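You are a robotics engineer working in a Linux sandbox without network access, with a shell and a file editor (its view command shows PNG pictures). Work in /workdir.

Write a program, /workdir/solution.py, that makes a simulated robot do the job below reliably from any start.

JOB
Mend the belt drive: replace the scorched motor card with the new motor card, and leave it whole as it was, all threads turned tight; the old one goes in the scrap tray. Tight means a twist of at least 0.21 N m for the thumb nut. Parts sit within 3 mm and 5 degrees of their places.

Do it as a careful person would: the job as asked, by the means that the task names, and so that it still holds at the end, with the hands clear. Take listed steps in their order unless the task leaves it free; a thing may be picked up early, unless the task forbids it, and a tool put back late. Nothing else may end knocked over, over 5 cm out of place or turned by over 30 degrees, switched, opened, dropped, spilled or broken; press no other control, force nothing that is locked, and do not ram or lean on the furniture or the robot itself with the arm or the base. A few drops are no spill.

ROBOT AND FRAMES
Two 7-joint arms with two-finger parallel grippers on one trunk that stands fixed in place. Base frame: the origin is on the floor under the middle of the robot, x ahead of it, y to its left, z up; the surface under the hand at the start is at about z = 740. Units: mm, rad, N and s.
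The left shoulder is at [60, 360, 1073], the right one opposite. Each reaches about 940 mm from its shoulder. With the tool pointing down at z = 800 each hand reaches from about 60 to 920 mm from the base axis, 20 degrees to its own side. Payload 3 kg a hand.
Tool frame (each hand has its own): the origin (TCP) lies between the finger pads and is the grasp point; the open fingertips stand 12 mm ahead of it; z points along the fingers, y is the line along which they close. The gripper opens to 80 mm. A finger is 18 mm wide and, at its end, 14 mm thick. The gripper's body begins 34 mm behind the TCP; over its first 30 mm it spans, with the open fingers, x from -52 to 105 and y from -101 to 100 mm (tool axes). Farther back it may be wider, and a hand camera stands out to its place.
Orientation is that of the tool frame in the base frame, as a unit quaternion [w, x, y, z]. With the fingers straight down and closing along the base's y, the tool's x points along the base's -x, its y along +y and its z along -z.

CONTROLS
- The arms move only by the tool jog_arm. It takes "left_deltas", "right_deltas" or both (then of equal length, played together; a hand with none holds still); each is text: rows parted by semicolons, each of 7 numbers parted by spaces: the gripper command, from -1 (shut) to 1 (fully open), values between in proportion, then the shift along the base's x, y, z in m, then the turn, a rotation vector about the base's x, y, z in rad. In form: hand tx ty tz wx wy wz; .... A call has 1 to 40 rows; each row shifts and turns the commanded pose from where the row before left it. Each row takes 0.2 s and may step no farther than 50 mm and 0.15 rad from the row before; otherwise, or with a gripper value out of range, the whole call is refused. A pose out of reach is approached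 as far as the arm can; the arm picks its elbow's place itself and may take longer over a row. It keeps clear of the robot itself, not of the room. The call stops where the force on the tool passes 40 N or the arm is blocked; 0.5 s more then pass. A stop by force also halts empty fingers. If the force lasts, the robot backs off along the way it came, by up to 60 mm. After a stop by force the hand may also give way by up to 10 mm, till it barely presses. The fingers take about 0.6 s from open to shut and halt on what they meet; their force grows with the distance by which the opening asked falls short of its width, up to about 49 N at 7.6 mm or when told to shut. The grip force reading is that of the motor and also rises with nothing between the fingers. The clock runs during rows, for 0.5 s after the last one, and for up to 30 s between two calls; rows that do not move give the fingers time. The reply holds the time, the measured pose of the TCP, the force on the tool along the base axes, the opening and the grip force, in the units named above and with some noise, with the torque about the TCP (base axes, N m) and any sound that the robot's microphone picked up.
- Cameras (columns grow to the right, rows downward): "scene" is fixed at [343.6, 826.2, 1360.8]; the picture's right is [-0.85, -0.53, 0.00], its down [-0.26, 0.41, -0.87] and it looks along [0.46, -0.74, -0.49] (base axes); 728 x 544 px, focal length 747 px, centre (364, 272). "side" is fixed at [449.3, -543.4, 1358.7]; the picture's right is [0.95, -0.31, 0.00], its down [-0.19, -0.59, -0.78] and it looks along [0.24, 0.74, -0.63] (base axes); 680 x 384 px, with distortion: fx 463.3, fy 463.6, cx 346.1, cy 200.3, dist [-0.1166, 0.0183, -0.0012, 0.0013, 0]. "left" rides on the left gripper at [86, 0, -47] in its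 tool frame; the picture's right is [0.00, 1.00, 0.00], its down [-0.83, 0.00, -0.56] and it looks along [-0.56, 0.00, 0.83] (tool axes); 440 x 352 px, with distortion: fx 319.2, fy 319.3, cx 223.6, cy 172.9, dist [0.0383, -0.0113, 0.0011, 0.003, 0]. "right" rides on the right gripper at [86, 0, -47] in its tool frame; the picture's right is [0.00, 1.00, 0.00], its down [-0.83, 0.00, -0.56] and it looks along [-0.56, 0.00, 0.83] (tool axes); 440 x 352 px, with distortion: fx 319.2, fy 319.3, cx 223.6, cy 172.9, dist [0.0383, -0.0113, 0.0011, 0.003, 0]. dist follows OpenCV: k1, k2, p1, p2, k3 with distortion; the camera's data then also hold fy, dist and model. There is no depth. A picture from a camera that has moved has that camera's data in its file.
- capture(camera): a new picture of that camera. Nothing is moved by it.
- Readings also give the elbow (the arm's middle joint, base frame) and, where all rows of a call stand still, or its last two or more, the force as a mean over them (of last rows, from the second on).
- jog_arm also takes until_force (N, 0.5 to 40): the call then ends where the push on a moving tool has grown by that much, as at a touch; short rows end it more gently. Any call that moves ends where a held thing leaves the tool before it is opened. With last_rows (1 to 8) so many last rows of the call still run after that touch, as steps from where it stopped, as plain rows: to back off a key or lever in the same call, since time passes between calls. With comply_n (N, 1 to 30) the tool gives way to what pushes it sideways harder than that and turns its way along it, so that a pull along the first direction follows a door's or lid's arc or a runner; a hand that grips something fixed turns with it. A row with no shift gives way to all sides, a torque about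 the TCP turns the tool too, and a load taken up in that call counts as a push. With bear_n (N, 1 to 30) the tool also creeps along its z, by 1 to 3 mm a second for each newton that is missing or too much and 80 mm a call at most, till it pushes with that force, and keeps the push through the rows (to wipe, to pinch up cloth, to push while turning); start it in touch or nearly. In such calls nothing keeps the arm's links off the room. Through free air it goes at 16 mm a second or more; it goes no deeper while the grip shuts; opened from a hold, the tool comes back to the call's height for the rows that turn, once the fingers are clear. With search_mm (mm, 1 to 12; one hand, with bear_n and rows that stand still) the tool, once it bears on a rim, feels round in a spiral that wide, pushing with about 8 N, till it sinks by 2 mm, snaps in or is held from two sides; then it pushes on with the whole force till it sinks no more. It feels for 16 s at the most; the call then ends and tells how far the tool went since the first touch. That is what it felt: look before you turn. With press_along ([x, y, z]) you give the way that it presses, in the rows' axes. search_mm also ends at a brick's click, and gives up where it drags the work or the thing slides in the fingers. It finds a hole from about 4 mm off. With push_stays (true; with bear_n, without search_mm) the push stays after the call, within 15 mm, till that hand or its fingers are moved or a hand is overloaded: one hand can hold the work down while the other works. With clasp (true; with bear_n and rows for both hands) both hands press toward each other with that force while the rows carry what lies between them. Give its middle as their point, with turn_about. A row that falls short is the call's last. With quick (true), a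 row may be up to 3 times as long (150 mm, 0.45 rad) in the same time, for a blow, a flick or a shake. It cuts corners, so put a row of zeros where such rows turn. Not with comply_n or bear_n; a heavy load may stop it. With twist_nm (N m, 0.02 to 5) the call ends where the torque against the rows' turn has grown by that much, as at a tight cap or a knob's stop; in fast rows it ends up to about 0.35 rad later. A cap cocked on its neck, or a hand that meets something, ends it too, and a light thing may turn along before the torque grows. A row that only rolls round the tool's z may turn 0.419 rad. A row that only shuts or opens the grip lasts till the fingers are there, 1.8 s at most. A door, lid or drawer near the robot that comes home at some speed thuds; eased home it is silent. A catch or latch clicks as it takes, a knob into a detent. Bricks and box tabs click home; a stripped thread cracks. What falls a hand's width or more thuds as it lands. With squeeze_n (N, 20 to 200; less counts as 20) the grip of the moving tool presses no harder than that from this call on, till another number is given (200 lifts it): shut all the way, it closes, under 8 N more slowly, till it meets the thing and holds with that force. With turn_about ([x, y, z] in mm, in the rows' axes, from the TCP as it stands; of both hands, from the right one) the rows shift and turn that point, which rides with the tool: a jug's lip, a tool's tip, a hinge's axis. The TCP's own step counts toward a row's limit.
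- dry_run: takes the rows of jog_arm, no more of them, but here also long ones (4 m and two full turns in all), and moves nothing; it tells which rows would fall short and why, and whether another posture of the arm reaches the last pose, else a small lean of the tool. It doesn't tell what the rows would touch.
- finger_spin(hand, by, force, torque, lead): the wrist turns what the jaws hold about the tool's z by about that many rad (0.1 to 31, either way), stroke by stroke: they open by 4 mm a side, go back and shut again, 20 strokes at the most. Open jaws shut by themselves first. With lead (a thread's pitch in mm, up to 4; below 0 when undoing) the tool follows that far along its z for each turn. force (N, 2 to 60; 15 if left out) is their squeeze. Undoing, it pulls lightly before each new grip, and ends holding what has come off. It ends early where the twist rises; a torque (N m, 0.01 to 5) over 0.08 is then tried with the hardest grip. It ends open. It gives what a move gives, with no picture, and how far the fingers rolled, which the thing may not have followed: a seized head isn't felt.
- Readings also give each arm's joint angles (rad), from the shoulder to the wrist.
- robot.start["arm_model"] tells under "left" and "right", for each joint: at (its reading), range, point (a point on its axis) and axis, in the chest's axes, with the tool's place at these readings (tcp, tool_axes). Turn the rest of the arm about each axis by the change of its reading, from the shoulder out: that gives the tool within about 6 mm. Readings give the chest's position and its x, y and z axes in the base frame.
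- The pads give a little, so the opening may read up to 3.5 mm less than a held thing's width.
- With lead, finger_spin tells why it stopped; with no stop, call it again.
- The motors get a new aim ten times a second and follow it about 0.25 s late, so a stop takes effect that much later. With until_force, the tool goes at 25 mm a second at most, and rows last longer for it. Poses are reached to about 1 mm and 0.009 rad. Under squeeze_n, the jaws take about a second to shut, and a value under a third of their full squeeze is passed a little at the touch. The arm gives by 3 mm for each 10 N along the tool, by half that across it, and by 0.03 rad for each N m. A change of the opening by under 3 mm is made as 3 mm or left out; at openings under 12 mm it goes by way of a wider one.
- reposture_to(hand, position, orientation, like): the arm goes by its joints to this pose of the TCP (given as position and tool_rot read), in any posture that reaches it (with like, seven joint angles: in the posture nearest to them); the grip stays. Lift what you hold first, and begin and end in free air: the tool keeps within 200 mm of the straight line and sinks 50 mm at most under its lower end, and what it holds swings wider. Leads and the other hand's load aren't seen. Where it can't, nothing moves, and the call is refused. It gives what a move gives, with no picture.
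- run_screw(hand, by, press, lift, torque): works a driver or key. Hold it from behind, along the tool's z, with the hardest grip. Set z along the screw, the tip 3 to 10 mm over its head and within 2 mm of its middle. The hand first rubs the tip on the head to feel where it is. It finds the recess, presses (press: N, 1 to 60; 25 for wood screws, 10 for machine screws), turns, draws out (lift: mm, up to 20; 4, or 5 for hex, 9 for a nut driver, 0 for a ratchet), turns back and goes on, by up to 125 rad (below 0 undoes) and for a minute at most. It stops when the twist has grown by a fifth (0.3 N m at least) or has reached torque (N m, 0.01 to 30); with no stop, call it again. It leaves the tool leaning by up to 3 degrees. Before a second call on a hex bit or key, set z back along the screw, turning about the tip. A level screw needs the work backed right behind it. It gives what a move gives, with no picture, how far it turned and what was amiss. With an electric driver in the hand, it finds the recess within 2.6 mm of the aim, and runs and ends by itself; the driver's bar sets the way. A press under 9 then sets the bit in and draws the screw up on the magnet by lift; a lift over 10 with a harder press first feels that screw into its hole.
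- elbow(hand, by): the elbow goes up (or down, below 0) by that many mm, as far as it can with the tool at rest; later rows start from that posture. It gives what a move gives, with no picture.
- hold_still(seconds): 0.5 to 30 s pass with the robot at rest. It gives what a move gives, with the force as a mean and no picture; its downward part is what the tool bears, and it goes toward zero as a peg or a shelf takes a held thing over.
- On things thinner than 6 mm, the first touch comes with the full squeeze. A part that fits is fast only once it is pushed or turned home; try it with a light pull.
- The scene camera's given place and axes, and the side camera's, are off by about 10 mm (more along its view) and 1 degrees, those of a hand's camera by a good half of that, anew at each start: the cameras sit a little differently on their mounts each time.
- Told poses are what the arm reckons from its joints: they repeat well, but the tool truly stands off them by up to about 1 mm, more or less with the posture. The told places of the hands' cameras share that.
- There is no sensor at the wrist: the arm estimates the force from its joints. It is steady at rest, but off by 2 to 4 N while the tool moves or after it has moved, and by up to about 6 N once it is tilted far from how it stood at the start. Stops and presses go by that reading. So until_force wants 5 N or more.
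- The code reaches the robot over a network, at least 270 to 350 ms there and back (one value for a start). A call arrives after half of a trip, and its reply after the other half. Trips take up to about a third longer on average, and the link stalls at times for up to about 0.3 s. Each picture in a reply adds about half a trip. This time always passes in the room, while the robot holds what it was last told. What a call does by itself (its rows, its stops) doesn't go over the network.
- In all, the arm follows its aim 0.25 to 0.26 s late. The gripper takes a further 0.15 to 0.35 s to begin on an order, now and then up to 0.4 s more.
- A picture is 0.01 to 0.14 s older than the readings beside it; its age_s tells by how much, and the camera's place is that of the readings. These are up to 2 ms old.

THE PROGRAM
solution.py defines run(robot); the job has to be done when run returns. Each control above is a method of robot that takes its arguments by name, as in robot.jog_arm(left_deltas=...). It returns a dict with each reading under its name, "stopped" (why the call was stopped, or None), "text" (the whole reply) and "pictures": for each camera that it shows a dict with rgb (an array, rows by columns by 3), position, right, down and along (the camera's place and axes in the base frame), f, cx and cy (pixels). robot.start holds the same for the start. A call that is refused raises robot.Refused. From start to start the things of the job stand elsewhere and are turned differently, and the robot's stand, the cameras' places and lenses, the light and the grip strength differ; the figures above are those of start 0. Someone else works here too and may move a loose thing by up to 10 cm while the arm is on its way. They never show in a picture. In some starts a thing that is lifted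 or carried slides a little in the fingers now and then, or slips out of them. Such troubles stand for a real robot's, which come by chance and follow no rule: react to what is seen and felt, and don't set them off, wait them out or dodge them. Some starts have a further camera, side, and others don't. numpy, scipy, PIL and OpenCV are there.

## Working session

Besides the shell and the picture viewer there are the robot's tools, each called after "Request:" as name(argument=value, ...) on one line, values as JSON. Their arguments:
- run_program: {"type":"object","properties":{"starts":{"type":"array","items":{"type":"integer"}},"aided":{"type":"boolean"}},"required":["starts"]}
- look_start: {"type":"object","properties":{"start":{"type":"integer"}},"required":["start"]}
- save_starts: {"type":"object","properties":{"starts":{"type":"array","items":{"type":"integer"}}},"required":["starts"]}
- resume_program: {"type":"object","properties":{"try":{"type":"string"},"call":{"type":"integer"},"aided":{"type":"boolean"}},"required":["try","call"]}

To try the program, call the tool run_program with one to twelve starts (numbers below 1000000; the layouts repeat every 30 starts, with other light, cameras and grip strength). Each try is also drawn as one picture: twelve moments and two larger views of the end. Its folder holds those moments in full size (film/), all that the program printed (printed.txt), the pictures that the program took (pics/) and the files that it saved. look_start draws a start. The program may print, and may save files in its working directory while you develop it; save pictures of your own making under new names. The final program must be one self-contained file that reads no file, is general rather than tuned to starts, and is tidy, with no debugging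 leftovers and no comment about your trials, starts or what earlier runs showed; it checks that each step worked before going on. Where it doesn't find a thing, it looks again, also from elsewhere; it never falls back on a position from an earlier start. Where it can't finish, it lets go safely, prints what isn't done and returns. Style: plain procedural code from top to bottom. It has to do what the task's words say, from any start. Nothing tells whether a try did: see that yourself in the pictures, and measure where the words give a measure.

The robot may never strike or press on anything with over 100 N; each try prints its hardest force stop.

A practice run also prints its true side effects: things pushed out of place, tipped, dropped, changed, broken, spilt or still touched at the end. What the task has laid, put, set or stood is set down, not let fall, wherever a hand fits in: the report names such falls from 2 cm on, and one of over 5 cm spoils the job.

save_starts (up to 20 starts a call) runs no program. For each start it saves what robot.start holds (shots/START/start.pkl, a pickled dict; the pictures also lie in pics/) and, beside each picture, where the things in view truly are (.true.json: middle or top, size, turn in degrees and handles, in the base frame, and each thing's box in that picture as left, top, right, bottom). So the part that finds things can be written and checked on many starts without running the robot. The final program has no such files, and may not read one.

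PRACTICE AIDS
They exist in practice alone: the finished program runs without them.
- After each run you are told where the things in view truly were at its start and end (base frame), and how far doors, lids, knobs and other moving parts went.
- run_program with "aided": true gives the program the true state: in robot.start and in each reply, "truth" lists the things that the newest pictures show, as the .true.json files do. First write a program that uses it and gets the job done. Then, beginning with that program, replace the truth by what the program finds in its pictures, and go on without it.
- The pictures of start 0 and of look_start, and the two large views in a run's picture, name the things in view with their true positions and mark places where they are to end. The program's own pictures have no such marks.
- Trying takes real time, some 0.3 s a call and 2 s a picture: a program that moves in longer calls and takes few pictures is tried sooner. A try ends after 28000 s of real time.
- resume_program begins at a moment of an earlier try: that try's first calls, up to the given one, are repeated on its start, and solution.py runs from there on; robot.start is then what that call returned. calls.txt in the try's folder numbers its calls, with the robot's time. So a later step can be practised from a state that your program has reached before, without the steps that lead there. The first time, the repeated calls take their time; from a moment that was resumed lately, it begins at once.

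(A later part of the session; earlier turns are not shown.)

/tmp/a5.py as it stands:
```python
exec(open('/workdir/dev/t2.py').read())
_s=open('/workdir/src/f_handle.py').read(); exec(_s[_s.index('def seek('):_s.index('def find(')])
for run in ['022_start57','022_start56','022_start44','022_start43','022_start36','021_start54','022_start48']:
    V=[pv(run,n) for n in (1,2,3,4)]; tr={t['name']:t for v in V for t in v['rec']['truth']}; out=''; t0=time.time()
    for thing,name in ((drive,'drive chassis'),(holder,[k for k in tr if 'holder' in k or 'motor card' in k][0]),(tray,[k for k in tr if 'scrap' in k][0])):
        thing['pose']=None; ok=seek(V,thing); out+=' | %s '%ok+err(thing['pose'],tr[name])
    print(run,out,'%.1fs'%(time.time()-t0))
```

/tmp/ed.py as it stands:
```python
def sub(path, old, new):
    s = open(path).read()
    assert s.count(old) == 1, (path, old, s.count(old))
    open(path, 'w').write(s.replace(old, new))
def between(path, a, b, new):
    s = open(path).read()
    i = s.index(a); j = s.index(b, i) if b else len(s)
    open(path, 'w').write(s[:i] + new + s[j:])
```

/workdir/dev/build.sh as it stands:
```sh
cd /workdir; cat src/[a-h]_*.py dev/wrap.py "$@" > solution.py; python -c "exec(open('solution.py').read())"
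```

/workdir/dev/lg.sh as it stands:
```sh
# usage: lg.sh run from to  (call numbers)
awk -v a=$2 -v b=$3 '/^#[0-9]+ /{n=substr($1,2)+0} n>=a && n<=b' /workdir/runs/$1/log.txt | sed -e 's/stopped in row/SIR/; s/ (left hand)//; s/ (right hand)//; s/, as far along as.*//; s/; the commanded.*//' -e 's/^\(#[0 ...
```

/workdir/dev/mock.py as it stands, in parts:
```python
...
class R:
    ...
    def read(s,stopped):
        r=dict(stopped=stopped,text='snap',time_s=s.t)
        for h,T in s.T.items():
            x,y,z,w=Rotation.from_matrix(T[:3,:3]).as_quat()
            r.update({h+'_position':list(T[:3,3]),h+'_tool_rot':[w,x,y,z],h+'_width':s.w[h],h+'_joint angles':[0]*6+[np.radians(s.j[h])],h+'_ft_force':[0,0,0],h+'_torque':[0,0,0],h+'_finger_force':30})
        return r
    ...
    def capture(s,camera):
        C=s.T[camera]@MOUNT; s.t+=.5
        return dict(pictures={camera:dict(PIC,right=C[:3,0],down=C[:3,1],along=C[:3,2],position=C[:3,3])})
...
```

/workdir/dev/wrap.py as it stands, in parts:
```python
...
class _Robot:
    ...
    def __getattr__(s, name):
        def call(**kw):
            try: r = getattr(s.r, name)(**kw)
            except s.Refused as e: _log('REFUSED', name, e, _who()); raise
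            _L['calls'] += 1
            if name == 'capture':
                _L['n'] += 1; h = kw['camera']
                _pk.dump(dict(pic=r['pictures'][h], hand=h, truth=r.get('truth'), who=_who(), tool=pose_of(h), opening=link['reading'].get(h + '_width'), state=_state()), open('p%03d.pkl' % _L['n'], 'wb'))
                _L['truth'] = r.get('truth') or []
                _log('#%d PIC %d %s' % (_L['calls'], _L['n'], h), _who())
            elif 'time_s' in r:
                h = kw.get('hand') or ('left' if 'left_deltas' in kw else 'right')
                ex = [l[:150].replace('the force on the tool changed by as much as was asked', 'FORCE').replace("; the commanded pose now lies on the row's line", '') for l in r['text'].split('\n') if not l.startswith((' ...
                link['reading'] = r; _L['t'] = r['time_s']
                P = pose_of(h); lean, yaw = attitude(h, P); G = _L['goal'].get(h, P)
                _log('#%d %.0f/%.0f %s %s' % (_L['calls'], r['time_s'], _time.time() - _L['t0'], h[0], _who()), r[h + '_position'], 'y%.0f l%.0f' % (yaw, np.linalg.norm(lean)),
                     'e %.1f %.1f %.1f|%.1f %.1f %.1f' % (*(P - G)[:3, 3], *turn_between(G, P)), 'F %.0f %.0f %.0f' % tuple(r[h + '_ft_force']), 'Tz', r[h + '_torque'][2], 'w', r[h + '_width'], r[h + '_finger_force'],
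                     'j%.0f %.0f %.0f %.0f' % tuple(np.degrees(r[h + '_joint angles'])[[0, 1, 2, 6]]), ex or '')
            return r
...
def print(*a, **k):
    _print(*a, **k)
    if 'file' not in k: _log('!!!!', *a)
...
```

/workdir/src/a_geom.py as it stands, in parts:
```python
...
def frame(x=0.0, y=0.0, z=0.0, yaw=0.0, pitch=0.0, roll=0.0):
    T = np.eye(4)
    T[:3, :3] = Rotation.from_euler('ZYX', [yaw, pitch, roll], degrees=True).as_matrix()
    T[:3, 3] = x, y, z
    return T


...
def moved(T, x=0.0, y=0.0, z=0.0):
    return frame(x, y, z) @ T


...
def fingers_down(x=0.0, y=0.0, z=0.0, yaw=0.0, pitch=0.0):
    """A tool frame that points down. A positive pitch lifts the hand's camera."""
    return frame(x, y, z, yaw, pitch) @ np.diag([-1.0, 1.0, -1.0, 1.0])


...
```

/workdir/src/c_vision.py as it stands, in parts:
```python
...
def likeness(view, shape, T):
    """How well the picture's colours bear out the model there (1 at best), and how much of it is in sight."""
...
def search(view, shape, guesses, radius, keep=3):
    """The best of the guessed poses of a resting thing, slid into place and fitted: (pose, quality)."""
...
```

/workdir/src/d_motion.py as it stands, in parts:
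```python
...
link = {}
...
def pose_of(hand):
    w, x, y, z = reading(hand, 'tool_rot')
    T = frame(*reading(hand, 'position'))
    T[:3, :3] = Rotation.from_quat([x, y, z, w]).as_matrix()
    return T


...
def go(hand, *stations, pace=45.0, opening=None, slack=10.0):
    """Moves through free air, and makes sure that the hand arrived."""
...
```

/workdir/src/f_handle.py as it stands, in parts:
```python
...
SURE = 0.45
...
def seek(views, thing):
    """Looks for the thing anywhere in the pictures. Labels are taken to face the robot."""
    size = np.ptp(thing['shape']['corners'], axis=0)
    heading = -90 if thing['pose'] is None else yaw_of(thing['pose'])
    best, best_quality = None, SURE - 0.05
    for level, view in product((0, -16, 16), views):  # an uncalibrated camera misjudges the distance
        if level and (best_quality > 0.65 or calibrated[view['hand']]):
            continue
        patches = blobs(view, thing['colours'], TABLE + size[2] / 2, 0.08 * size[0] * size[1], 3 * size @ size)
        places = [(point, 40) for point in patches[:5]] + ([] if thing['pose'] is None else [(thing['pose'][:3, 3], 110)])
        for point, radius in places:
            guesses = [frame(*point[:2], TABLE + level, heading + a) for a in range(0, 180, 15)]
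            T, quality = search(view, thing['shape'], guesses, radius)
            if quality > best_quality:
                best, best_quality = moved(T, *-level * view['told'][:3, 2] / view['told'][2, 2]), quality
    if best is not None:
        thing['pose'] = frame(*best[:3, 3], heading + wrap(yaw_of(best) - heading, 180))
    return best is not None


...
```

View /workdir/v/a.png

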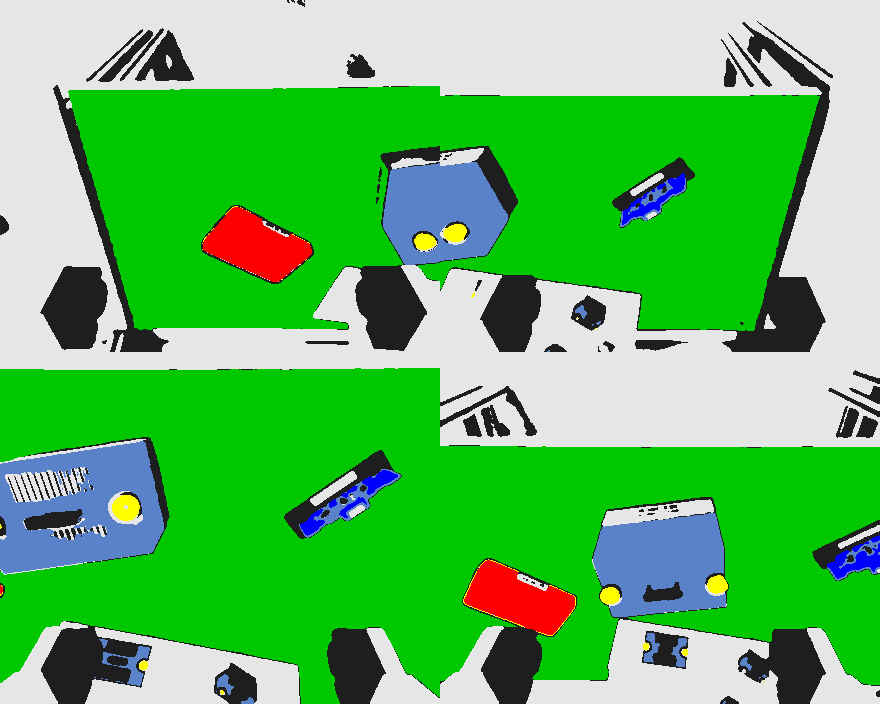

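```bash
cd /workdir; cat > /tmp/p3.py <<'EOF'
exec(open('/tmp/ed.py').read())
sub('src/f_handle.py', "    best, best_quality = None, SURE - 0.05\n    for level, view in product((0, -16, 16), views):  # an uncalibrated camera misjudges the distance\n        if level and (best_quality > 0.65 or", "    best, best_merit = None, 0.0\n    for level, view in product((0, -16, 16), views):  # an uncalibrated camera misjudges the distance\n        if level and (best_merit > 0.7 or")
sub('src/f_handle.py', """            if quality > best_quality:
                best, best_quality = moved(T, *-level * view['told'][:3, 2] / view['told'][2, 2]), quality
""", """            merit = quality * (1 + likeness(view, thing['shape'], T)[1]) / 2
            if quality > SURE - 0.05 and merit > best_merit:
                best, best_merit = moved(T, *-level * view['told'][:3, 2] / view['told'][2, 2]), merit
""")
EOF
python /tmp/p3.py; python /tmp/a5.py; sh dev/lg.sh 022_start48 477 565 | cut -c1-200 | grep -v "travel"
```

```text
022_start57  | True  -0.4  -2.5  -0.2 | True   0.7  -2.1   0.2 | True  -8.9   5.1   2.3 5.2s
022_start56  | True  -3.6  -0.8   0.2 | True  -9.0  -2.6  -1.7 | True  -4.7  -4.3  -0.3 5.0s
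022_start44  | True  -8.0  -1.5  -0.3 | True  -5.6  -2.1   0.6 | True   1.4   6.5   0.1 5.3s
022_start43  | True  -2.2  -2.0  -0.3 | True  -0.9  -0.4   0.3 | True  -3.6  -5.7  -2.0 3.7s
022_start36  | True   2.5  12.3   0.2 | True   3.6  14.5  -0.4 | True  -1.2  -5.9   2.1 4.1s
021_start54  | True -10.1  -4.9   0.4 | True -12.3  -2.4   0.0 | True  11.2  -0.0   0.7 2.4s
022_start48  | True   5.4   5.7  -0.8 | True   7.0   6.8  -1.9 | True   5.9  -0.5  -1.7 2.5s
#477 l go [851.7, 378.8, 1078.8] y-71 l15 e 0.3 0.6 0.7|-0.2 0.0 -0.1 F -0 -0 -1 Tz 0.08 w 79.6 0.0 j-73 
#478 PIC 109 left look_round<find_part<make_ready
   locate air filter 3 3 0.97 (812.3 298.6 740.0|0.2 0.0 0.0)
     TRUE air filter [812.0, 299.0, 747.0] 180.0 0 [740.0, 754.0]
#479 l go [630.8, 39.4, 951.7] y-90 l0 e -0.6 -0.7 -0.3|0.3 -0.3 0.3 F -0 -0 0 Tz 0.1 w 79.6 0.0 j-62 
#480 PIC 110 left inspect<fetch<refit
   recognise drive True (631.4 40.3 740.0|-90.1 0.0 0.0) edge 0.80 like 0.97 share 0.79
     TRUE drive chassis [631.0, 40.0, 810.0] -90.0 0 [740.0, 881.0]
#481 l go [812.3, 299.2, 843.5] y-0 l0 e 0.0 0.6 0.5|0.1 -0.3 -0.3 F -1 -1 0 Tz -0.02 w 79.6 0.1 j-5 
#482 PIC 111 left reach_for<pick<fetch
   recognise air filter True (811.9 298.9 740.0|0.2 0.0 0.0) edge 0.99 like 0.74 share 1.00
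     TRUE air filter [812.0, 299.0, 747.0] 180.0 0 [740.0, 754.0]
#483 l go [812.2, 299.0, 812.6] y0 l0 e 0.3 0.1 -0.4|-0.2 -0.0 0.3 F -1 0 0 Tz 0.12 w 75.8 0.1 j-4 
#484 l go [811.8, 298.3, 775.3] y-0 l0 e -0.1 -0.6 0.3|-0.2 -0.0 -0.4 F -1 -0 2 Tz 0.04 w 75.8 0.0 j-5 
#485 l feel [811.5, 298.4, 752.8] y-0 l0 e -0.3 0.1 -0.2|-0.0 0.0 0.1 F -1 -1 2 Tz 0.07 w 75.8 0.1 j-5 
#486 PIC 112 left descend<reach_for<pick
   close-up air filter 0.96 0.61
#487 l set_jaws [811.5, 298.5, 752.8] y-0 l0 e 0.0 0.1 0.0|0.1 -0.0 -0.0 F -0 -1 2 Tz 0.11 w 57.5 24.6 j-5 
   took air filter (811.9 298.9 740.0|0.2 0.0 0.0) [-0.38  0.   -0.2   0.   -0.    0.  ]
#488 l feel [812.1, 298.3, 762.8] y-0 l0 e 0.6 -0.2 0.0|-0.0 -0.0 -0.1 F 0 -2 -2 Tz -0.06 w 57.5 24.2 j-5 
#489 l go [811.3, 299.2, 934.8] y-0 l0 e -0.8 0.9 -0.2|-0.0 0.0 0.1 F 1 -0 -1 Tz 0.0 w 57.5 24.4 j-4 
#490 PIC 113 left measure_grasp<pick<fetch
   grasp air filter [ 0.18 -0.08 -1.24  0.16 -2.15 -0.07] ['0.86', '0.29', '0.41', '0.34'] (811.6 299.1 923.0|-0.0 -2.2 -0.3)
     TRUE air filter [812.0, 299.0, 929.0] 180.0 0 [922.0, 936.0]
#491 l go [631.4, 39.3, 934.4] y-90 l2 e -0.1 -0.8 -0.6|0.2 -0.1 0.3 F 1 2 -0 Tz 0.1 w 57.5 24.8 j-60 
#492 PIC 114 left measure_grasp<lower<put
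   grasp air filter [ 0.16 -0.04 -1.39  0.12 -2.54 -0.1 ] ['0.94', '0.29', '0.42', '0.37'] (631.4 39.4 922.8|-89.7 -0.2 0.1)
     TRUE air filter [632.0, 39.0, 930.0] 90.0 2 [921.0, 938.0]
#493 l go [632.0, 40.4, 871.3] y-90 l2 e 0.6 0.2 0.7|-0.2 -0.1 0.0 F -0 1 2 Tz 0.09 w 57.5 24.3 j-61 
#494 l go [631.3, 40.5, 871.2] y-90 l2 e -0.1 0.3 0.6|-0.2 -0.1 -0.1 F 1 1 0 Tz 0.15 w 57.5 25.2 j-62 
#495 l feel [631.6, 40.0, 862.6] y-90 l2 e 0.3 -0.5 4.0|-0.2 0.2 0.2 F 1 1 2 Tz 0.06 w 57.5 24.9 j-62 ['SIR 9: FORCE
#496 l set_jaws [631.6, 40.0, 862.6] y-90 l2 e 0.0 0.0 0.0|0.0 0.0 0.0 F 1 1 1 Tz 0.06 w 75.5 0.0 j-62 
#497 l go [631.4, 40.1, 902.4] y-90 l2 e -0.2 0.1 -0.2|0.0 -0.0 0.0 F 0 -2 -1 Tz 0.01 w 75.5 0.0 j-61 
#498 l go [631.6, 40.7, 952.0] y-90 l1 e 0.2 0.4 0.0|0.6 -0.1 -0.1 F 1 -1 -1 Tz 0.03 w 79.6 0.1 j-62 
#499 PIC 115 left inspect<check_seated<refit
   recognise drive True (631.5 39.7 740.0|-90.1 0.0 0.0) edge 0.77 like 0.95 share 0.81
     TRUE drive chassis [631.0, 40.0, 810.0] -90.0 0 [740.0, 881.0]
   seated air filter None [ 0.13  0.07 -0.45 -0.31  0.27  0.11] 0.98
     TRUE air filter [632.0, 40.0, 856.0] 90.0 0 [849.0, 863.0]
==== STEP 17 refit cover t=1454 call=499
#500 l go [597.3, 270.3, 978.7] y-10 l10 e -0.2 -0.2 -0.2|-0.4 -0.4 -0.3 F -1 -2 -1 Tz -0.03 w 79.6 0.1 j-3 
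#501 PIC 116 left find_part<make_ready<refit
   recognise cover True (631.3 263.7 740.0|-90.4 0.0 0.0) edge 1.00 like 0.86 share 1.00
     TRUE drive cover [632.0, 264.0, 794.0] -91.0 0 [740.0, 848.0]
#502 l go [631.5, 38.9, 978.2] y-90 l0 e 0.0 -0.8 0.2|0.2 -0.1 -0.0 F 0 -0 -0 Tz 0.01 w 79.6 0.1 j-62 
#503 PIC 117 left inspect<fetch<refit
   recognise drive True (631.4 39.7 740.0|-90.2 0.0 0.0) edge 0.76 like 0.96 share 0.78
     TRUE drive chassis [631.0, 40.0, 810.0] -90.0 0 [740.0, 881.0]
#504 l go [631.1, 264.8, 934.9] y-90 l0 e -0.2 1.1 -0.1|-0.2 -0.3 0.0 F -1 -2 0 Tz -0.06 w 79.6 0.0 j-84 
#505 PIC 118 left reach_for<pick<fetch
   recognise cover True (631.4 263.8 740.0|-90.4 0.0 0.0) edge 0.98 like 0.86 share 0.77
     TRUE drive cover [632.0, 264.0, 794.0] -91.0 0 [740.0, 848.0]
#506 l go [631.0, 263.5, 900.3] y-90 l0 e -0.4 -0.3 0.3|0.2 0.4 0.1 F 1 1 0 Tz -0.02 w 39.4 0.0 j-85 
#507 l go [631.6, 263.7, 861.9] y-90 l0 e 0.2 -0.1 -0.1|-0.0 -0.2 0.1 F 0 1 2 Tz -0.1 w 39.4 0.1 j-86 
#508 l feel [631.8, 263.3, 840.3] y-90 l0 e 0.2 -0.4 0.3|-0.0 -0.0 -0.0 F -0 0 1 Tz 0.09 w 39.4 0.1 j-86 
#509 PIC 119 left descend<reach_for<pick
   close-up cover 0.89 0.47
#510 l set_jaws [631.6, 263.4, 840.4] y-90 l0 e -0.2 0.1 0.1|0.0 0.0 -0.1 F -2 -0 2 Tz -0.09 w 13.9 42.7 j-86 
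   took cover (631.4 263.8 740.0|-90.4 0.0 0.0) [ 0.4  0.   0.4  0.  -0.   0. ]
#511 l feel [631.9, 263.6, 849.8] y-90 l0 e 0.3 0.2 -0.6|-0.0 -0.0 0.1 F -1 -1 -4 Tz 0.07 w 13.9 42.2 j-86 
#512 l go [631.3, 263.9, 1011.2] y-90 l0 e -0.6 0.3 0.6|-0.0 -0.0 -0.0 F 0 -0 -4 Tz -0.03 w 13.9 43.2 j-82 
#513 PIC 120 left measure_grasp<pick<fetch
   grasp cover [ 1.3  -0.03  0.05  0.09  0.34 -0.31] ['0.94', '0.94', '0.17', '0.12'] (631.4 265.8 911.2|-90.0 0.3 0.1)
     TRUE drive cover [631.0, 265.0, 964.0] -90.0 0 [910.0, 1019.0]
#514 l go [632.5, 38.3, 1009.5] y-91 l0 e 1.1 -0.1 -0.6|-0.1 -0.2 -0.2 F -1 2 -3 Tz 0.04 w 13.9 43.1 j-63 
#515 PIC 121 left measure_grasp<lower<put
   grasp cover [ 1.31 -0.01  0.05  0.09  0.34 -0.31] ['0.94', '0.94', '0.86', '0.14'] (632.8 39.5 909.4|-90.3 -0.1 0.2)
     TRUE drive cover [633.0, 38.0, 963.0] -91.0 0 [908.0, 1018.0]
#516 l go [630.9, 38.5, 940.8] y-91 l0 e -0.5 0.1 -0.3|-0.1 -0.2 -0.2 F -1 1 -2 Tz 0.05 w 13.9 43.3 j-63 
#517 l go [631.2, 38.2, 941.9] y-91 l0 e -0.2 -0.2 0.8|0.1 0.5 -0.2 F 0 -1 -3 Tz 0.09 w 13.9 42.9 j-63 
#518 l go [631.1, 38.2, 940.9] y-90 l0 e -0.3 -0.2 -0.2|-0.1 -0.2 0.4 F 0 -0 -3 Tz -0.04 w 13.9 42.7 j-62 
#519 l feel [631.5, 39.0, 930.4] y-90 l0 e 0.4 0.8 44.3|-0.0 0.0 0.1 F 1 0 -2 Tz -0.01 w 13.9 42.6 j-62 ['SIR 9: FORCE
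#520 l feel [631.6, 38.9, 925.1] y-90 l0 e 0.1 -0.1 39.0|0.2 0.2 -0.2 F -1 1 -2 Tz 0.08 w 13.9 42.8 j-62 ['SIR 9: FORCE
#521 l go [631.9, 37.9, 941.7] y-91 l1 e 0.5 -0.5 0.6|-0.2 -0.2 -0.2 F 0 1 -4 Tz -0.04 w 13.9 43.0 j-63 
#522 PIC 122 left measure_grasp<lower<put
   grasp cover [ 1.31 -0.03  0.06  0.11  0.43 -0.33] ['0.94', '0.94', '0.88', '0.13'] (632.1 39.0 841.6|-90.3 -0.1 0.1)
     TRUE drive cover [632.0, 38.0, 895.0] -91.0 0 [840.0, 950.0]
#523 l go [630.5, 38.4, 941.1] y-91 l1 e -0.9 -0.0 0.0|-0.1 -0.1 -0.2 F 1 0 -4 Tz -0.03 w 13.9 43.3 j-63 
#524 l go [631.6, 38.9, 941.5] y-90 l1 e 0.2 0.5 0.4|-0.2 -0.2 0.3 F 2 0 -4 Tz -0.04 w 13.9 42.4 j-63 
#525 l go [631.6, 37.7, 940.1] y-91 l0 e 0.2 -0.7 -1.0|0.2 0.0 -0.2 F -0 -0 -4 Tz 0.0 w 13.9 42.5 j-63 
#526 l go [631.2, 38.6, 941.9] y-90 l0 e -0.2 0.2 0.8|0.2 0.0 0.3 F 1 -1 -2 Tz 0.08 w 13.9 42.7 j-62 
#527 l feel [631.3, 39.2, 888.4] y-90 l0 e 0.1 0.6 2.3|0.0 0.0 -0.0 F 1 0 -0 Tz 0.01 w 13.9 42.6 j-62 ['SIR 36: FORCE
#528 l set_jaws [631.4, 38.2, 888.5] y-90 l0 e 0.1 -1.0 0.1|0.0 0.0 0.0 F 1 -1 -1 Tz 0.06 w 39.8 0.1 j-62 
#529 l go [631.3, 39.0, 927.9] y-90 l0 e -0.1 0.8 -0.6|0.0 0.0 0.0 F 0 -0 -3 Tz 0.03 w 39.8 0.0 j-62 
#530 l go [631.7, 39.3, 978.3] y-90 l0 e 0.3 -0.4 0.3|-0.2 -0.1 0.0 F -2 0 -1 Tz 0.07 w 79.9 0.1 j-62 
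#531 PIC 123 left inspect<check_seated<refit
   recognise drive True (631.7 39.9 740.0|-89.9 0.0 0.0) edge 0.95 like 0.82 share 0.76
     TRUE drive chassis [631.0, 40.0, 810.0] -90.0 0 [740.0, 881.0]
   seated cover None [-0.22  0.02  0.09  0.03  0.13  0.01] 0.97
     TRUE drive cover [632.0, 40.0, 842.0] -90.0 0 [788.0, 896.0]
==== STEP 18 refit_nut thumb nut t=1515 call=531
#532 l go [610.9, 542.1, 935.4] y18 l10 e -0.4 0.3 0.0|-0.3 -0.1 -0.1 F 1 -1 -0 Tz 0.09 w 79.9 0.1 j-9 
#533 PIC 124 left find_part<make_ready<refit_nut
   recognise thumb nut True (643.7 552.4 740.0|-82.5 0.0 0.0) edge 0.86 like 0.76 share 1.00
     TRUE thumb nut [644.0, 480.0, 748.0] -47.0 0 [740.0, 757.0]
     TRUE thumb nut [644.0, 553.0, 748.0] -43.0 0 [740.0, 757.0]
#534 l go [632.3, -37.5, 974.6] y-90 l0 e 0.4 -0.4 -0.4|0.4 -0.1 0.0 F -0 2 -1 Tz 0.0 w 79.9 0.0 j-55 
#535 PIC 125 left inspect<fetch<refit_nut
   recognise drive True (631.2 39.8 740.0|-89.8 0.0 0.0) edge 0.93 like 0.83 share 0.25
     TRUE drive chassis [631.0, 40.0, 810.0] -90.0 0 [740.0, 881.0]
#536 l go [643.2, 552.8, 845.4] y-83 l0 e -0.5 0.4 0.4|-0.3 -0.0 -0.2 F -0 -1 2 Tz 0.22 w 79.9 0.0 j-109 
#537 PIC 126 left reach_for<pick<fetch
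   recognise thumb nut True (643.7 552.7 740.0|-86.1 0.0 0.0) edge 0.77 like 0.34 share 1.00
     TRUE thumb nut [644.0, 480.0, 748.0] -47.0 0 [740.0, 757.0]
     TRUE thumb nut [644.0, 553.0, 748.0] -43.0 0 [740.0, 757.0]
#538 l go [644.0, 552.4, 815.8] y-86 l0 e 0.3 -0.3 0.8|0.3 0.2 0.2 F -1 -1 0 Tz 0.15 w 41.8 0.1 j-112 
#539 l go [643.5, 552.5, 776.2] y-86 l0 e -0.2 -0.2 -0.8|-0.3 -0.0 0.2 F 0 -1 1 Tz 0.06 w 41.8 0.1 j-114 
#540 l feel [643.5, 552.7, 755.1] y-86 l0 e 0.0 0.2 0.1|0.2 -0.2 0.0 F 0 -1 1 Tz 0.0 w 41.8 0.1 j-115 
   close-up thumb nut 0.34 1.00
#541 l set_jaws [643.4, 552.7, 755.2] y-86 l0 e -0.1 0.0 0.1|-0.0 0.2 -0.0 F 0 -1 1 Tz 0.01 w 26.9 43.1 j-115 
   took thumb nut (643.7 552.7 740.0|-86.1 0.0 0.0) [-0.07  0.    0.2   0.    0.16  0.  ]
#542 l feel [643.6, 552.8, 764.8] y-86 l0 e 0.2 0.1 -0.4|0.0 -0.2 0.0 F -0 -1 -2 Tz 0.01 w 26.9 43.2 j-114 
#543 l go [643.7, 552.9, 935.0] y-86 l0 e 0.1 0.1 0.0|-0.0 0.0 0.2 F -0 -0 -2 Tz -0.02 w 26.9 43.2 j-109 
#544 PIC 127 left measure_grasp<pick<fetch
   grasp thumb nut [-0.07  0.    0.2   0.    0.16  0.  ] ['0.20', '0.20', '0.15', '0.15'] (643.7 552.8 919.8|-85.7 -0.0 0.2)
     TRUE thumb nut [644.0, 480.0, 748.0] -47.0 0 [740.0, 757.0]
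     TRUE thumb nut [644.0, 553.0, 929.0] -43.0 0 [920.0, 937.0]
#545 l go [631.0, -37.6, 935.1] y-90 l0 e -0.4 -0.5 0.1|-0.1 -0.2 -0.3 F -1 -0 -1 Tz 0.03 w 26.9 43.0 j-56 
#546 PIC 128 left measure_grasp<lower<refit_nut
   grasp thumb nut [-0.07  0.    0.2   0.    0.16  0.  ] ['0.20', '0.25', '0.16', '0.16'] (631.1 -37.7 919.9|-90.2 -0.1 0.2)
     TRUE thumb nut [644.0, 480.0, 748.0] -47.0 0 [740.0, 757.0]
     TRUE thumb nut [631.0, -38.0, 928.0] -47.0 0 [920.0, 937.0]
#547 l go [632.0, -37.2, 900.1] y-90 l0 e 0.6 -0.1 -0.1|-0.1 0.2 -0.0 F 0 -1 -0 Tz 0.05 w 26.9 43.2 j-56 
#548 l go [631.5, -36.2, 900.4] y-90 l0 e 0.1 0.9 0.2|-0.2 0.2 -0.0 F 1 0 -0 Tz 0.04 w 26.9 43.0 j-56 
#549 l go [631.0, -37.4, 900.1] y-90 l0 e -0.4 -0.3 -0.1|0.2 -0.3 -0.0 F 0 -0 -0 Tz 0.14 w 26.9 42.8 j-55 
#550 l go [631.9, -37.3, 900.7] y-90 l0 e 0.5 -0.2 0.5|-0.2 0.2 -0.0 F 0 -1 -1 Tz 0.0 w 26.9 43.4 j-56 
#551 l feel [631.6, -37.0, 895.2] y-90 l0 e -0.3 0.3 6.0|0.1 0.1 -0.0 F 1 -0 2 Tz 0.19 w 26.9 42.8 j-56 ['SIR 6: FORCE
#552 l feel [631.4, -36.9, 894.9] y-90 l0 e -0.2 0.1 5.7|-0.0 0.0 0.0 F 0 -0 1 Tz 0.18 w 26.9 43.1 j-56 ['SIR 6: FORCE
#553 l go [631.3, -36.9, 900.4] y-90 l0 e -0.1 0.2 0.2|0.2 -0.2 -0.0 F -1 -0 0 Tz 0.05 w 26.9 42.6 j-55 
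#554 PIC 129 left measure_grasp<lower<refit_nut
   grasp thumb nut [-0.07  0.    0.2   0.    0.16  0.  ] ['0.30', '0.30', '0.30', '0.10'] (631.3 -36.9 885.2|-89.8 0.2 0.2)
     TRUE thumb nut [644.0, 480.0, 748.0] -47.0 0 [740.0, 757.0]
     TRUE thumb nut [631.0, -37.0, 894.0] -47.0 0 [885.0, 902.0]
#555 l go [631.8, -38.1, 900.3] y-90 l0 e 0.4 -1.0 0.1|-0.0 0.2 -0.0 F -1 -1 -1 Tz 0.1 w 26.9 42.5 j-55 
#556 l go [631.3, -37.0, 900.3] y-90 l0 e -0.1 0.1 0.1|-0.0 0.2 -0.0 F -1 -0 0 Tz 0.0 w 26.9 43.0 j-55 
#557 l feel [630.7, -36.8, 890.9] y-90 l0 e -0.6 0.2 1.7|-0.0 0.0 0.0 F -0 1 2 Tz 0.09 w 26.9 43.2 j-55 ['SIR 8: FORCE
#558 l stroke<refit_nut [630.7, -36.8, 890.6] y-228 l0 e 0.0 0.0 -0.3|0.0 0.1 0.5 F -0 -2 -1 Tz 0.04 w 26.9 42.8 j-182 
#559 l wind_back [631.8, -36.3, 891.8] y59 l1 e 1.1 0.5 1.2|-0.1 0.3 0.2 F 0 -1 1 Tz 0.12 w 41.8 0.1 j81 
#560 l stroke [630.9, -37.4, 889.5] y-240 l0 e -0.9 -0.2 -1.5|0.4 -0.1 -0.8 F -3 4 0 Tz 0.18 w 27.5 17.0 j-193 
#561 l wind_back [631.2, -37.6, 890.5] y57 l0 e 0.3 -0.2 1.0|-0.2 0.4 0.4 F -1 0 0 Tz 0.0 w 41.5 0.1 j81 
#562 l stroke [630.9, -37.3, 889.2] y-241 l0 e -0.3 0.3 -1.3|0.5 0.1 -0.4 F -2 0 -0 Tz 0.06 w 27.5 16.8 j-193 
#563 l wind_back [630.6, -37.8, 890.9] y57 l1 e -0.3 -0.5 1.7|0.2 0.1 0.5 F -0 -1 1 Tz 0.04 w 41.8 0.1 j80 
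#564 l stroke [631.1, -37.4, 888.6] y-242 l0 e 0.5 0.4 -0.9|-0.2 -0.3 -0.3 F -2 1 -0 Tz -0.08 w 27.5 21.0 j-194 
#565 l wind_back [630.8, -37.2, 889.1] y57 l1 e -0.3 0.2 0.5|-0.1 -0.1 0.5 F -0 -1 1 Tz 0.04 w 41.5 0.0 j80 
```

```bash
cd /workdir; sed -n '477,650p' runs/022_start48/log.txt | grep -v "travel\|settle\|PIC.*look_round" | sed 's/ e [-0-9. ]*|[-0-9. ]* F/ F/; s/ Tz [-0-9.]*//; s/ j[-0-9 ]* / /; s/the force on the tool//' | cut -c1-150 | head -90; grep -h "close-up air" runs/02[12]*/log.txt | awk '{print $4}' | sort -n | tr '\n' ' '
```

```text
==== STEP 16 refit air filter t=795 call=311
#314 PIC 67 left find_part<make_ready<refit
   recognise air filter True (811.5 312.7 740.0|-44.8 0.0 0.0) edge 0.97 like 0.37 share 1.00
     TRUE air filter [812.0, 313.0, 747.0] -45.0 0 [740.0, 754.0]
#316 PIC 68 left inspect<fetch<refit
   recognise drive True (631.4 40.1 740.0|-90.1 0.0 0.0) edge 0.79 like 0.97 share 0.80
     TRUE drive chassis [631.0, 40.0, 810.0] -90.0 0 [740.0, 881.0]
#318 PIC 69 left reach_for<pick<fetch
   recognise air filter True (811.4 312.8 740.0|-44.8 0.0 0.0) edge 1.00 like 0.63 share 1.00
     TRUE air filter [812.0, 313.0, 747.0] -45.0 0 [740.0, 754.0]
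#319 814/1167 l go<descend<reach_for [811.5, 312.6, 814.8] y-45 l0 F 1 -1 -0 w 76.2 0.0 
#321 819/1172 l feel<sink<descend [810.7, 312.7, 752.4] y-45 l0 F 1 0 1 w 76.2 0.1 
#322 PIC 70 left descend<reach_for<pick
!!!! Setback: the air filter is no longer between the fingers.
#323 828/1180 l feel<recover [811.1, 313.1, 934.4] y-45 l0 F 1 0 -2 w 76.2 0.0 
#325 PIC 71 left find_part<make_ready<refit
   recognise air filter False (811.4 312.8 740.0|-44.8 0.0 0.0) edge 0.04 like -0.10 share 1.00
     TRUE air filter [759.0, 325.0, 747.0] -51.0 0 [740.0, 754.0]
   locate air filter 3 3 0.80 (758.4 324.8 740.0|39.3 0.0 0.0)
     TRUE air filter [759.0, 325.0, 747.0] -51.0 0 [740.0, 754.0]
   rescue air filter None
   drag air filter ('left', '(758.4 324.8 766.0|-0.0 0.0 180.0)', array([ 68.94, -57.85,   0.  ]))
#333 867/1234 l go<drag<make_ready [758.5, 325.0, 781.4] y-180 l0 F 1 -0 -0 w 0.0 33.4 
#334 871/1237 l feel<drag<make_ready [758.5, 324.7, 766.2] y-180 l0 F 0 -0 1 w 0.0 32.9 ['stopped in row 13 (left hand): FORCE, as far along as t']
#335 872/1240 l drag<make_ready<refit [767.4, 319.4, 766.2] y-180 l0 F -0 1 -0 w 4.1 0.1 ['stopped in row 4 (left hand):  passed its limit at 40 N (th
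#336 874/1242 l go<drag<make_ready [766.8, 319.6, 806.3] y-180 l0 F 1 -1 -2 w 0.0 0.0 
   locate air filter 3 3 0.81 (760.7 323.7 740.0|39.4 0.0 0.0)
     TRUE air filter [761.0, 324.0, 747.0] -51.0 0 [740.0, 754.0]
   rescue air filter None
   drag air filter ('left', '(773.0 308.7 766.0|-0.0 0.0 180.0)', array([50.,  0.,  0.]))
#345 921/1305 l go<drag<make_ready [773.5, 308.4, 780.5] y-180 l0 F 0 -1 0 w 0.0 33.0 
#346 924/1309 l feel<drag<make_ready [773.2, 308.3, 766.0] y-180 l0 F 1 -1 1 w 0.0 33.0 ['stopped in row 13 (left hand): FORCE, as far along as t']
#347 926/1311 l drag<make_ready<refit [780.1, 308.2, 765.9] y-180 l0 F -1 -0 0 w 9.9 0.1 ['stopped in row 4 (left hand):  passed its limit at 40 N (th
#348 928/1313 l go<drag<make_ready [780.7, 308.5, 805.8] y-180 l0 F -0 -0 -2 w 0.0 0.1 
   locate air filter 3 3 0.66 (932.8 164.5 769.0|70.8 0.0 90.0)
     TRUE air filter [765.0, 324.0, 747.0] -51.0 0 [740.0, 754.0]
   locate air filter 3 8 0.73 (911.3 364.9 839.6|171.7 -48.4 -8.3)
     TRUE air filter [765.0, 324.0, 747.0] -51.0 0 [740.0, 754.0]
   rescue air filter ('left', 'pinch', '(916.3 363.1 855.1|-17.6 -29.8 -173.7)', 57.5, 'target', '(764.0 657.6 758.9|90.0 20.0 0.0)', 'tool', '(763.0 
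#357 982/1419 l go<descend<rescue [916.2, 362.9, 916.0] y-196 l30 F -0 1 0 w 70.0 0.0 
#359 988/1423 l feel<sink<descend [916.1, 363.5, 854.7] y-196 l30 F 1 0 0 w 70.0 0.0 
#360 PIC 81 left descend<rescue<make_ready
!!!! Setback: the air filter is no longer between the fingers.
#361 992/1428 l feel<recover [915.9, 363.2, 931.4] y-196 l30 F 0 -1 -2 w 70.0 0.1 
#362 994/1430 l recover [916.2, 364.0, 932.1] y-135 l30 F 1 -1 0 w 70.0 0.0 
#365 PIC 82 left find_part<make_ready<refit
   recognise air filter True (921.2 361.0 839.6|-8.8 48.4 8.3) edge 0.45 like 0.92 share 1.00
     TRUE air filter [765.0, 324.0, 747.0] -51.0 0 [740.0, 754.0]
   rescue air filter ('left', 'pinch', '(926.2 359.2 855.1|-18.2 -29.8 -173.7)', 57.5, 'target', '(764.0 657.6 758.9|90.0 20.0 0.0)', 'tool', '(763.0 
#367 1010/1445 l go<descend<rescue [926.8, 358.9, 914.3] y-196 l31 F -0 0 -1 w 70.0 0.1 
#369 1015/1450 l feel<sink<descend [926.0, 359.5, 854.9] y-197 l31 F -1 0 1 w 70.0 0.2 
#370 PIC 83 left descend<rescue<make_ready
!!!! Setback: the air filter is no longer between the fingers.
#371 1020/1455 l feel<recover [926.0, 359.7, 931.6] y-197 l31 F -0 -1 -2 w 70.0 0.1 
#372 1022/1457 l recover [926.0, 358.6, 930.9] y-136 l31 F -0 0 -1 w 70.0 0.0 
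#375 PIC 84 left find_part<make_ready<refit
   recognise air filter False (921.2 361.0 839.6|-8.8 48.4 8.3) edge 0.22 like 0.91 share 1.00
     TRUE air filter [765.0, 324.0, 747.0] -51.0 0 [740.0, 754.0]
   locate air filter 3 3 0.95 (764.9 323.0 740.0|39.2 0.0 0.0)
     TRUE air filter [765.0, 324.0, 747.0] -51.0 0 [740.0, 754.0]
   rescue air filter None
   drag air filter ('left', '(770.5 323.0 768.0|-0.0 -15.0 180.0)', array([50.,  0.,  0.]))
#383 1057/1498 l go<drag<make_ready [769.6, 322.8, 783.3] y-180 l15 F 0 -0 0 w 0.0 33.3 
#384 1061/1502 l feel<drag<make_ready [770.4, 323.2, 767.9] y-180 l15 F 0 -0 1 w 0.0 33.6 ['stopped in row 14 (left hand): FORCE, as far along as t']
#385 1062/1504 l drag<make_ready<refit [775.3, 323.0, 768.0] y-180 l15 F -0 -0 0 w 0.0 33.4 ['stopped in row 3 (left hand):  passed its limit at 40 N 
#386 1064/1506 l go<drag<make_ready [775.3, 322.9, 807.2] y-180 l15 F -0 0 -2 w 0.0 0.1 
   locate air filter 3 3 0.68 (767.2 323.1 740.0|39.1 0.0 0.0)
     TRUE air filter [767.0, 324.0, 747.0] -51.0 0 [740.0, 754.0]
   locate air filter 3 8 0.65 (901.7 332.7 839.8|160.2 -49.4 0.3)
     TRUE air filter [767.0, 324.0, 747.0] -51.0 0 [740.0, 754.0]
   rescue air filter None
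   drag air filter ('left', '(767.2 323.1 766.0|15.0 0.0 180.0)', array([46.98, 17.1 ,  0.  ]))
#395 1120/1614 l go<drag<make_ready [766.9, 322.8, 781.6] y-165 l0 F -0 -1 1 w 0.0 32.0 
#396 1123/1618 l feel<drag<make_ready [767.1, 322.7, 766.1] y-165 l0 F -1 0 1 w 0.0 31.3 ['stopped in row 14 (left hand): FORCE, as far along as t']
#397 1126/1621 l drag<make_ready<refit [802.9, 336.7, 766.0] y-165 l0 F 0 -1 1 w 1.7 0.0 ['stopped in row 9 (left hand):  passed its limit at 40 N (th
#398 1128/1623 l go<drag<make_ready [803.3, 336.3, 805.6] y-165 l0 F -1 0 0 w 0.0 0.1 
   locate air filter 3 3 0.68 (960.2 274.3 797.6|70.8 -0.1 103.2)
     TRUE air filter [781.0, 329.0, 747.0] -52.0 0 [740.0, 754.0]
   locate air filter 3 8 0.73 (935.1 324.9 799.9|76.5 -5.3 45.7)
     TRUE air filter [781.0, 329.0, 747.0] -52.0 0 [740.0, 754.0]
   rescue air filter ('left', 'pinch', '(939.9 323.2 815.5|-18.3 -41.8 -172.9)', 57.5, 'target', '(812.0 293.0 769.0|90.0 90.0 0.0)', 'tool', '(811.0 
#407 1182/1729 l go<descend<rescue [939.9, 322.8, 875.9] y-195 l42 F -1 0 2 w 70.0 0.1 
#409 1188/1733 l feel<sink<descend [939.9, 323.9, 816.0] y-196 l42 F -1 -0 -0 w 70.0 0.1 
#410 PIC 94 left descend<rescue<make_ready
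!!!! Setback: the air filter is no longer between the fingers.
#411 1194/1739 l feel<recover [939.9, 323.6, 928.3] y-196 l42 F 0 -0 -2 w 70.0 0.0 
#412 1196/1740 l recover [940.0, 323.4, 929.2] y-136 l42 F 1 2 -2 w 70.0 0.0 
#415 PIC 95 left find_part<make_ready<refit
   recognise air filter True (937.5 333.0 799.9|-8.8 45.5 7.5) edge 0.34 like 1.00 share 1.00
     TRUE air filter [781.0, 329.0, 747.0] -52.0 0 [740.0, 754.0]
0.64 0.71 0.73 0.76 0.80 0.86 0.91 0.92 0.92 0.92 0.93 0.94 0.94 0.94 0.94 0.94 0.95 0.95 0.96 0.96 0.96 0.97 
```

```bash
cd /workdir; cat > /tmp/a7.py <<'EOF'
import glob,re
for d in sorted(glob.glob('/workdir/runs/0[12]*/log.txt')):
    L=open(d).read().split('\n')
    W=None
    for i,l in enumerate(L):
        if 'recognise drive True' in l: W=re.search(r'\(([^|]*)\|(\S+)',l).groups()
        if 'slipped out' in l and '!!!!' in l:
            prev=[x for x in L[max(0,i-6):i] if x.startswith('#') and 'PIC' not in x][-2:]
            loc=[ (x,L[j+i+1:j+i+3]) for j,x in enumerate(L[i:i+40]) if 'locate' in x][:1]
            print(d.split('/')[-2],l[18:34],'W',W,'|',' > '.join(re.sub(r' y.*','',p.split(' ',3)[3])[:62] for p in prev),'|',loc and loc[0][0].strip()[7:80])
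EOF
python /tmp/a7.py; grep -h "carry_drive" runs/022_start5[568]/log.txt | grep "go<" | cut -c1-140 | head -8
```

```text
016_start41  the scorched ca W ('680.0 42.4 740.0', '-90.6') | go<travel<scrap_old_card [784.4, -277.1, 978.8] | []
017_start41  the thumb nut s W ('679.2 39.1 740.0', '-90.7') | feel<undo_nut<park [678.7, -37.4, 902.3] > go<travel<lower [692.7, 17.1, 929.7] | []
021_start43 thumb nut slippe W ('622.0 41.4 740.0', '-89.2') | feel<undo_nut<park [621.0, -36.9, 901.6] > go<travel<lower [658.1, -8.8, 930.4] | thumb nut 3 4 0.78 (648.6 -20.4 869.9|-3.2 -0.9 -0.4)
021_start43 thumb nut slippe W ('622.0 41.4 740.0', '-89.2') | go<travel<lower [763.7, 71.3, 930.5] > go<settle<lower [763.7, 71.9, 780.3] | thumb nut 3 4 0.86 (764.1 72.5 740.0|-16.4 0.0 0.0)
021_start43 card comb slippe W ('621.9 40.1 740.0', '-90.5') | go<lift<pick [706.1, 599.6, 928.0] > go<travel<lower [657.4, 319.0, 927.9] | card comb 3 6 0.86 (652.4 405.2 749.5|114.0 -89.1 7.8)
021_start43 cover slipped ou W ('621.5 39.7 740.0', '-90.1') | feel<lift<pick [630.5, 252.3, 850.2] > go<lift<pick [630.9, 252.0, 926.7] | cover 3 1 0.93 (630.3 252.1 740.0|90.7 0.0 0.0)
021_start44 thumb nut slippe W ('670.9 18.2 740.0', '-89.6') | go<travel<lower [811.7, 479.6, 930.6] > go<settle<lower [815.1, 479.9, 803.1] | thumb nut 3 4 0.87 (812.3 478.4 740.0|13.5 0.0 0.0)
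021_start44 thumb nut slippe W ('670.9 18.2 740.0', '-89.6') | feel<lift<pick [813.1, 478.9, 764.1] > go<lift<pick [812.8, 478.9, 815.9] | thumb nut 3 4 0.86 (812.7 478.2 740.0|15.7 0.0 0.0)
021_start47 thumb nut slippe W ('669.7 20.8 740.0', '-89.0') | feel<undo_nut<park [669.5, -58.1, 901.9] > go<travel<lower [675.0, -36.1, 929.9] | thumb nut 3 4 0.73 (668.7 -22.0 885.8|5.7 -0.3 -179.8)
021_start47 new card slipped W ('671.2 19.2 740.0', '-90.5') | go<settle<lower [815.9, 366.5, 837.2] > go<settle<lower [816.6, 365.8, 838.0] | new card 3 3 0.76 (818.5 361.6 750.9|123.8 3.4 -0.1)
022_start44 thumb nut slippe W ('672.6 18.3 740.0', '-90.1') | feel<undo_nut<park [672.5, -58.9, 902.2] > go<travel<lower [672.5, -13.0, 936.3] | thumb nut 3 4 0.78 (663.2 -23.5 886.2|-0.5 -0.9 -179.5)
022_start44 thumb nut slippe W ('672.6 18.3 740.0', '-90.1') | feel<lift<rescue [644.4, 541.4, 780.8] > go<lift<rescue [644.1, 541.2, 844.7] | thumb nut 3 4 0.90 (656.7 564.4 757.0|1.8 0.0 180.0)
022_start44 thumb nut slippe W ('672.6 18.3 740.0', '-90.1') | go<lift<rescue [658.7, 521.0, 932.8] > go<travel<lower [643.9, 366.3, 927.7] | thumb nut 3 4 0.91 (646.3 259.8 757.0|-3.0 0.0 180.0)
022_start44 thumb nut slippe W ('672.6 18.3 740.0', '-90.1') | set_jaws<grasp<rescue [666.4, 512.3, 760.9] > feel<lift<rescue [667.1, 512.1, 781.7] | thumb nut 3 4 0.78 (660.0 507.2 754.1|130.9 0.0 90.0)
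022_start44 thumb nut slippe W ('672.6 18.3 740.0', '-90.1') | feel<lift<pick [692.7, 369.7, 764.6] > go<lift<pick [692.6, 369.6, 819.0] | thumb nut 3 4 0.85 (692.7 369.2 740.0|5.0 0.0 0.0)
022_start44 new card slipped W ('672.4 18.0 740.0', '-90.3') | set_jaws<grasp<pick [841.3, 309.6, 812.6] > feel<lift<pick [841.3, 310.1, 865.6] | new card 3 3 0.73 (859.6 284.6 741.1|56.7 0.0 -86.0)
022_start47 thumb nut slippe W ('671.6 17.0 740.0', '-89.2') | feel<undo_nut<park [670.6, 93.9, 903.4] > go<travel<lower [787.5, 264.1, 934.8] | thumb nut 3 4 0.76 (792.8 268.6 740.0|1.5 0.0 0.0)
022_start56 thumb nut slippe W ('680.2 121.5 740.0', '-90.6') | feel<undo_nut<park [679.3, 44.8, 902.8] > go<travel<lower [741.4, 335.8, 934.8] | thumb nut 3 4 0.85 (729.7 284.4 740.0|-2.5 0.0 0.0)
022_start57 air filter slipp W ('625.3 61.1 740.0', '-90.0') | feel<lift<pick [812.2, 330.5, 763.2] > go<lift<pick [811.6, 330.7, 869.1] | air filter 3 3 0.98 (811.4 331.1 740.0|0.3 0.0 0.0)
022_start58 thumb nut slippe W ('633.0 79.2 740.0', '-90.0') | feel<undo_nut<park [632.8, 157.0, 902.0] > go<travel<lower [636.4, 251.5, 935.6] | thumb nut 3 4 0.86 (662.3 210.9 757.0|-2.0 0.0 180.0)
#24 53/76 l go<carry_drive<set_up [728.8, 76.0, 888.5] y-55 l0 e -0.1 0.3 -10.8|-0.0 0.2 -0.0 F 7 -4 -17 Tz 0.16 w 13.9 42.7 j13 44 13 -26 
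#25 56/88 l go<carry_drive<set_up [729.5, 75.1, 911.2] y-55 l0 e 0.7 -0.9 11.9|0.1 0.2 -0.0 F -1 0 -30 Tz 0.03 w 13.9 43.1 j13 42 14 -26 
#26 60/106 l go<carry_drive<set_up [623.7, 41.0, 894.9] y-90 l0 e -0.3 1.0 -1.4|-0.1 0.1 0.2 F 1 1 -26 Tz 0.11 w 13.9 43.3 j10 31 22 -51 
#24 70/110 l go<carry_drive<set_up [751.1, 233.2, 887.5] y-96 l0 e -0.5 -0.2 -10.7|-0.1 -0.1 0.1 F 7 -0 -19 Tz 0.11 w 13.9 39.8 j-5 41 19 -7
#25 72/120 l go<carry_drive<set_up [751.6, 232.7, 909.3] y-96 l0 e 0.5 -0.5 11.1|-0.0 -0.0 -0.2 F 2 0 -28 Tz 0.16 w 13.9 40.1 j-6 39 20 -78 
#26 76/140 l go<carry_drive<set_up [680.4, 120.9, 896.0] y-90 l0 e 0.4 0.9 0.8|0.2 -0.1 -0.4 F 0 2 -29 Tz 0.12 w 13.9 39.5 j3 34 21 -60 
#24 52/79 l go<carry_drive<set_up [737.0, 157.7, 887.9] y-81 l0 e -0.9 -0.1 -11.0|-0.0 0.2 -0.1 F 7 -1 -17 Tz -0.1 w 13.9 37.5 j4 40 15 -57 
#25 54/88 l go<carry_drive<set_up [737.0, 157.7, 905.4] y-80 l0 e 0.0 0.0 6.5|-0.0 0.3 0.2 F -1 1 -30 Tz -0.16 w 13.9 38.1 j4 39 15 -57 
```

```bash
cd /workdir; cat > dev/e12.py <<'EOF'
def _run(robot):
    link.update(robot=robot, reading=robot.start)
    out = []
    c = robot.start['pictures']['scene']; P = np.array(c['position']); a = np.array(c['along'])
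    mid = P + 430 * a; az = np.degrees(np.arctan2(a[1], a[0])); el = np.degrees(np.arcsin(-a[2]))
    for T in (frame(yaw=az + 90, roll=el) @ fingers_down(), frame(yaw=az - 90 + 180) @ fingers_down(), frame(yaw=az + 45) @ fingers_down(), frame(yaw=az, pitch=el) @ fingers_down(), frame(yaw=az - 45) @ fingers_down()):
        T = moved(T, *(mid + 50 * T[:3, 2]))
        try: go('left', T, opening=40)
        except Setback as e: print(e)
        out.append((robot.r.capture(camera='scene')['pictures']['scene'], pose_of('left')))
    _pk.dump(out, open('hand.pkl', 'wb'))
EOF
sh dev/build.sh dev/e12.py
```

```text
(no output)
```

Request:
run_program(starts=[0], aided=true)

```text
start 0: the program ran to its end; ended at 15 s after 10 calls; force stops 0; side effects: none; picture: runs/025_start0/film.png
truly, at the start (base frame, mm): drive chassis middle [739.0, 178.0, 810.0], turned -71.0 degrees; drive cover middle [739.0, 178.0, 842.0], turned -71.0 degrees; motor card middle [836.0, 451.0, 781.0], turned -102.0 degrees; thumb nut middle [714.0, 251.0, 878.0], turned -71.0 degrees; thumb nut middle [764.0, 106.0, 878.0], turned -71.0 degrees; scrap top [757.0, -99.0, 744.0], turned -90.0 degrees; scrap tray middle [757.0, -99.0, 752.0], turned -90.0 degrees
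truly, at the end (base frame, mm): drive chassis middle [739.0, 178.0, 810.0], turned -71.0 degrees; drive cover middle [739.0, 178.0, 842.0], turned -71.0 degrees; motor card middle [836.0, 451.0, 781.0], turned -102.0 degrees; thumb nut middle [714.0, 251.0, 878.0], turned -71.0 degrees; thumb nut middle [764.0, 106.0, 878.0], turned -71.0 degrees; scrap top [757.0, -99.0, 744.0], turned -90.0 degrees; scrap tray middle [757.0, -99.0, 752.0], turned -90.0 degrees
sim 14 real 17 calls 5 pics 0
```

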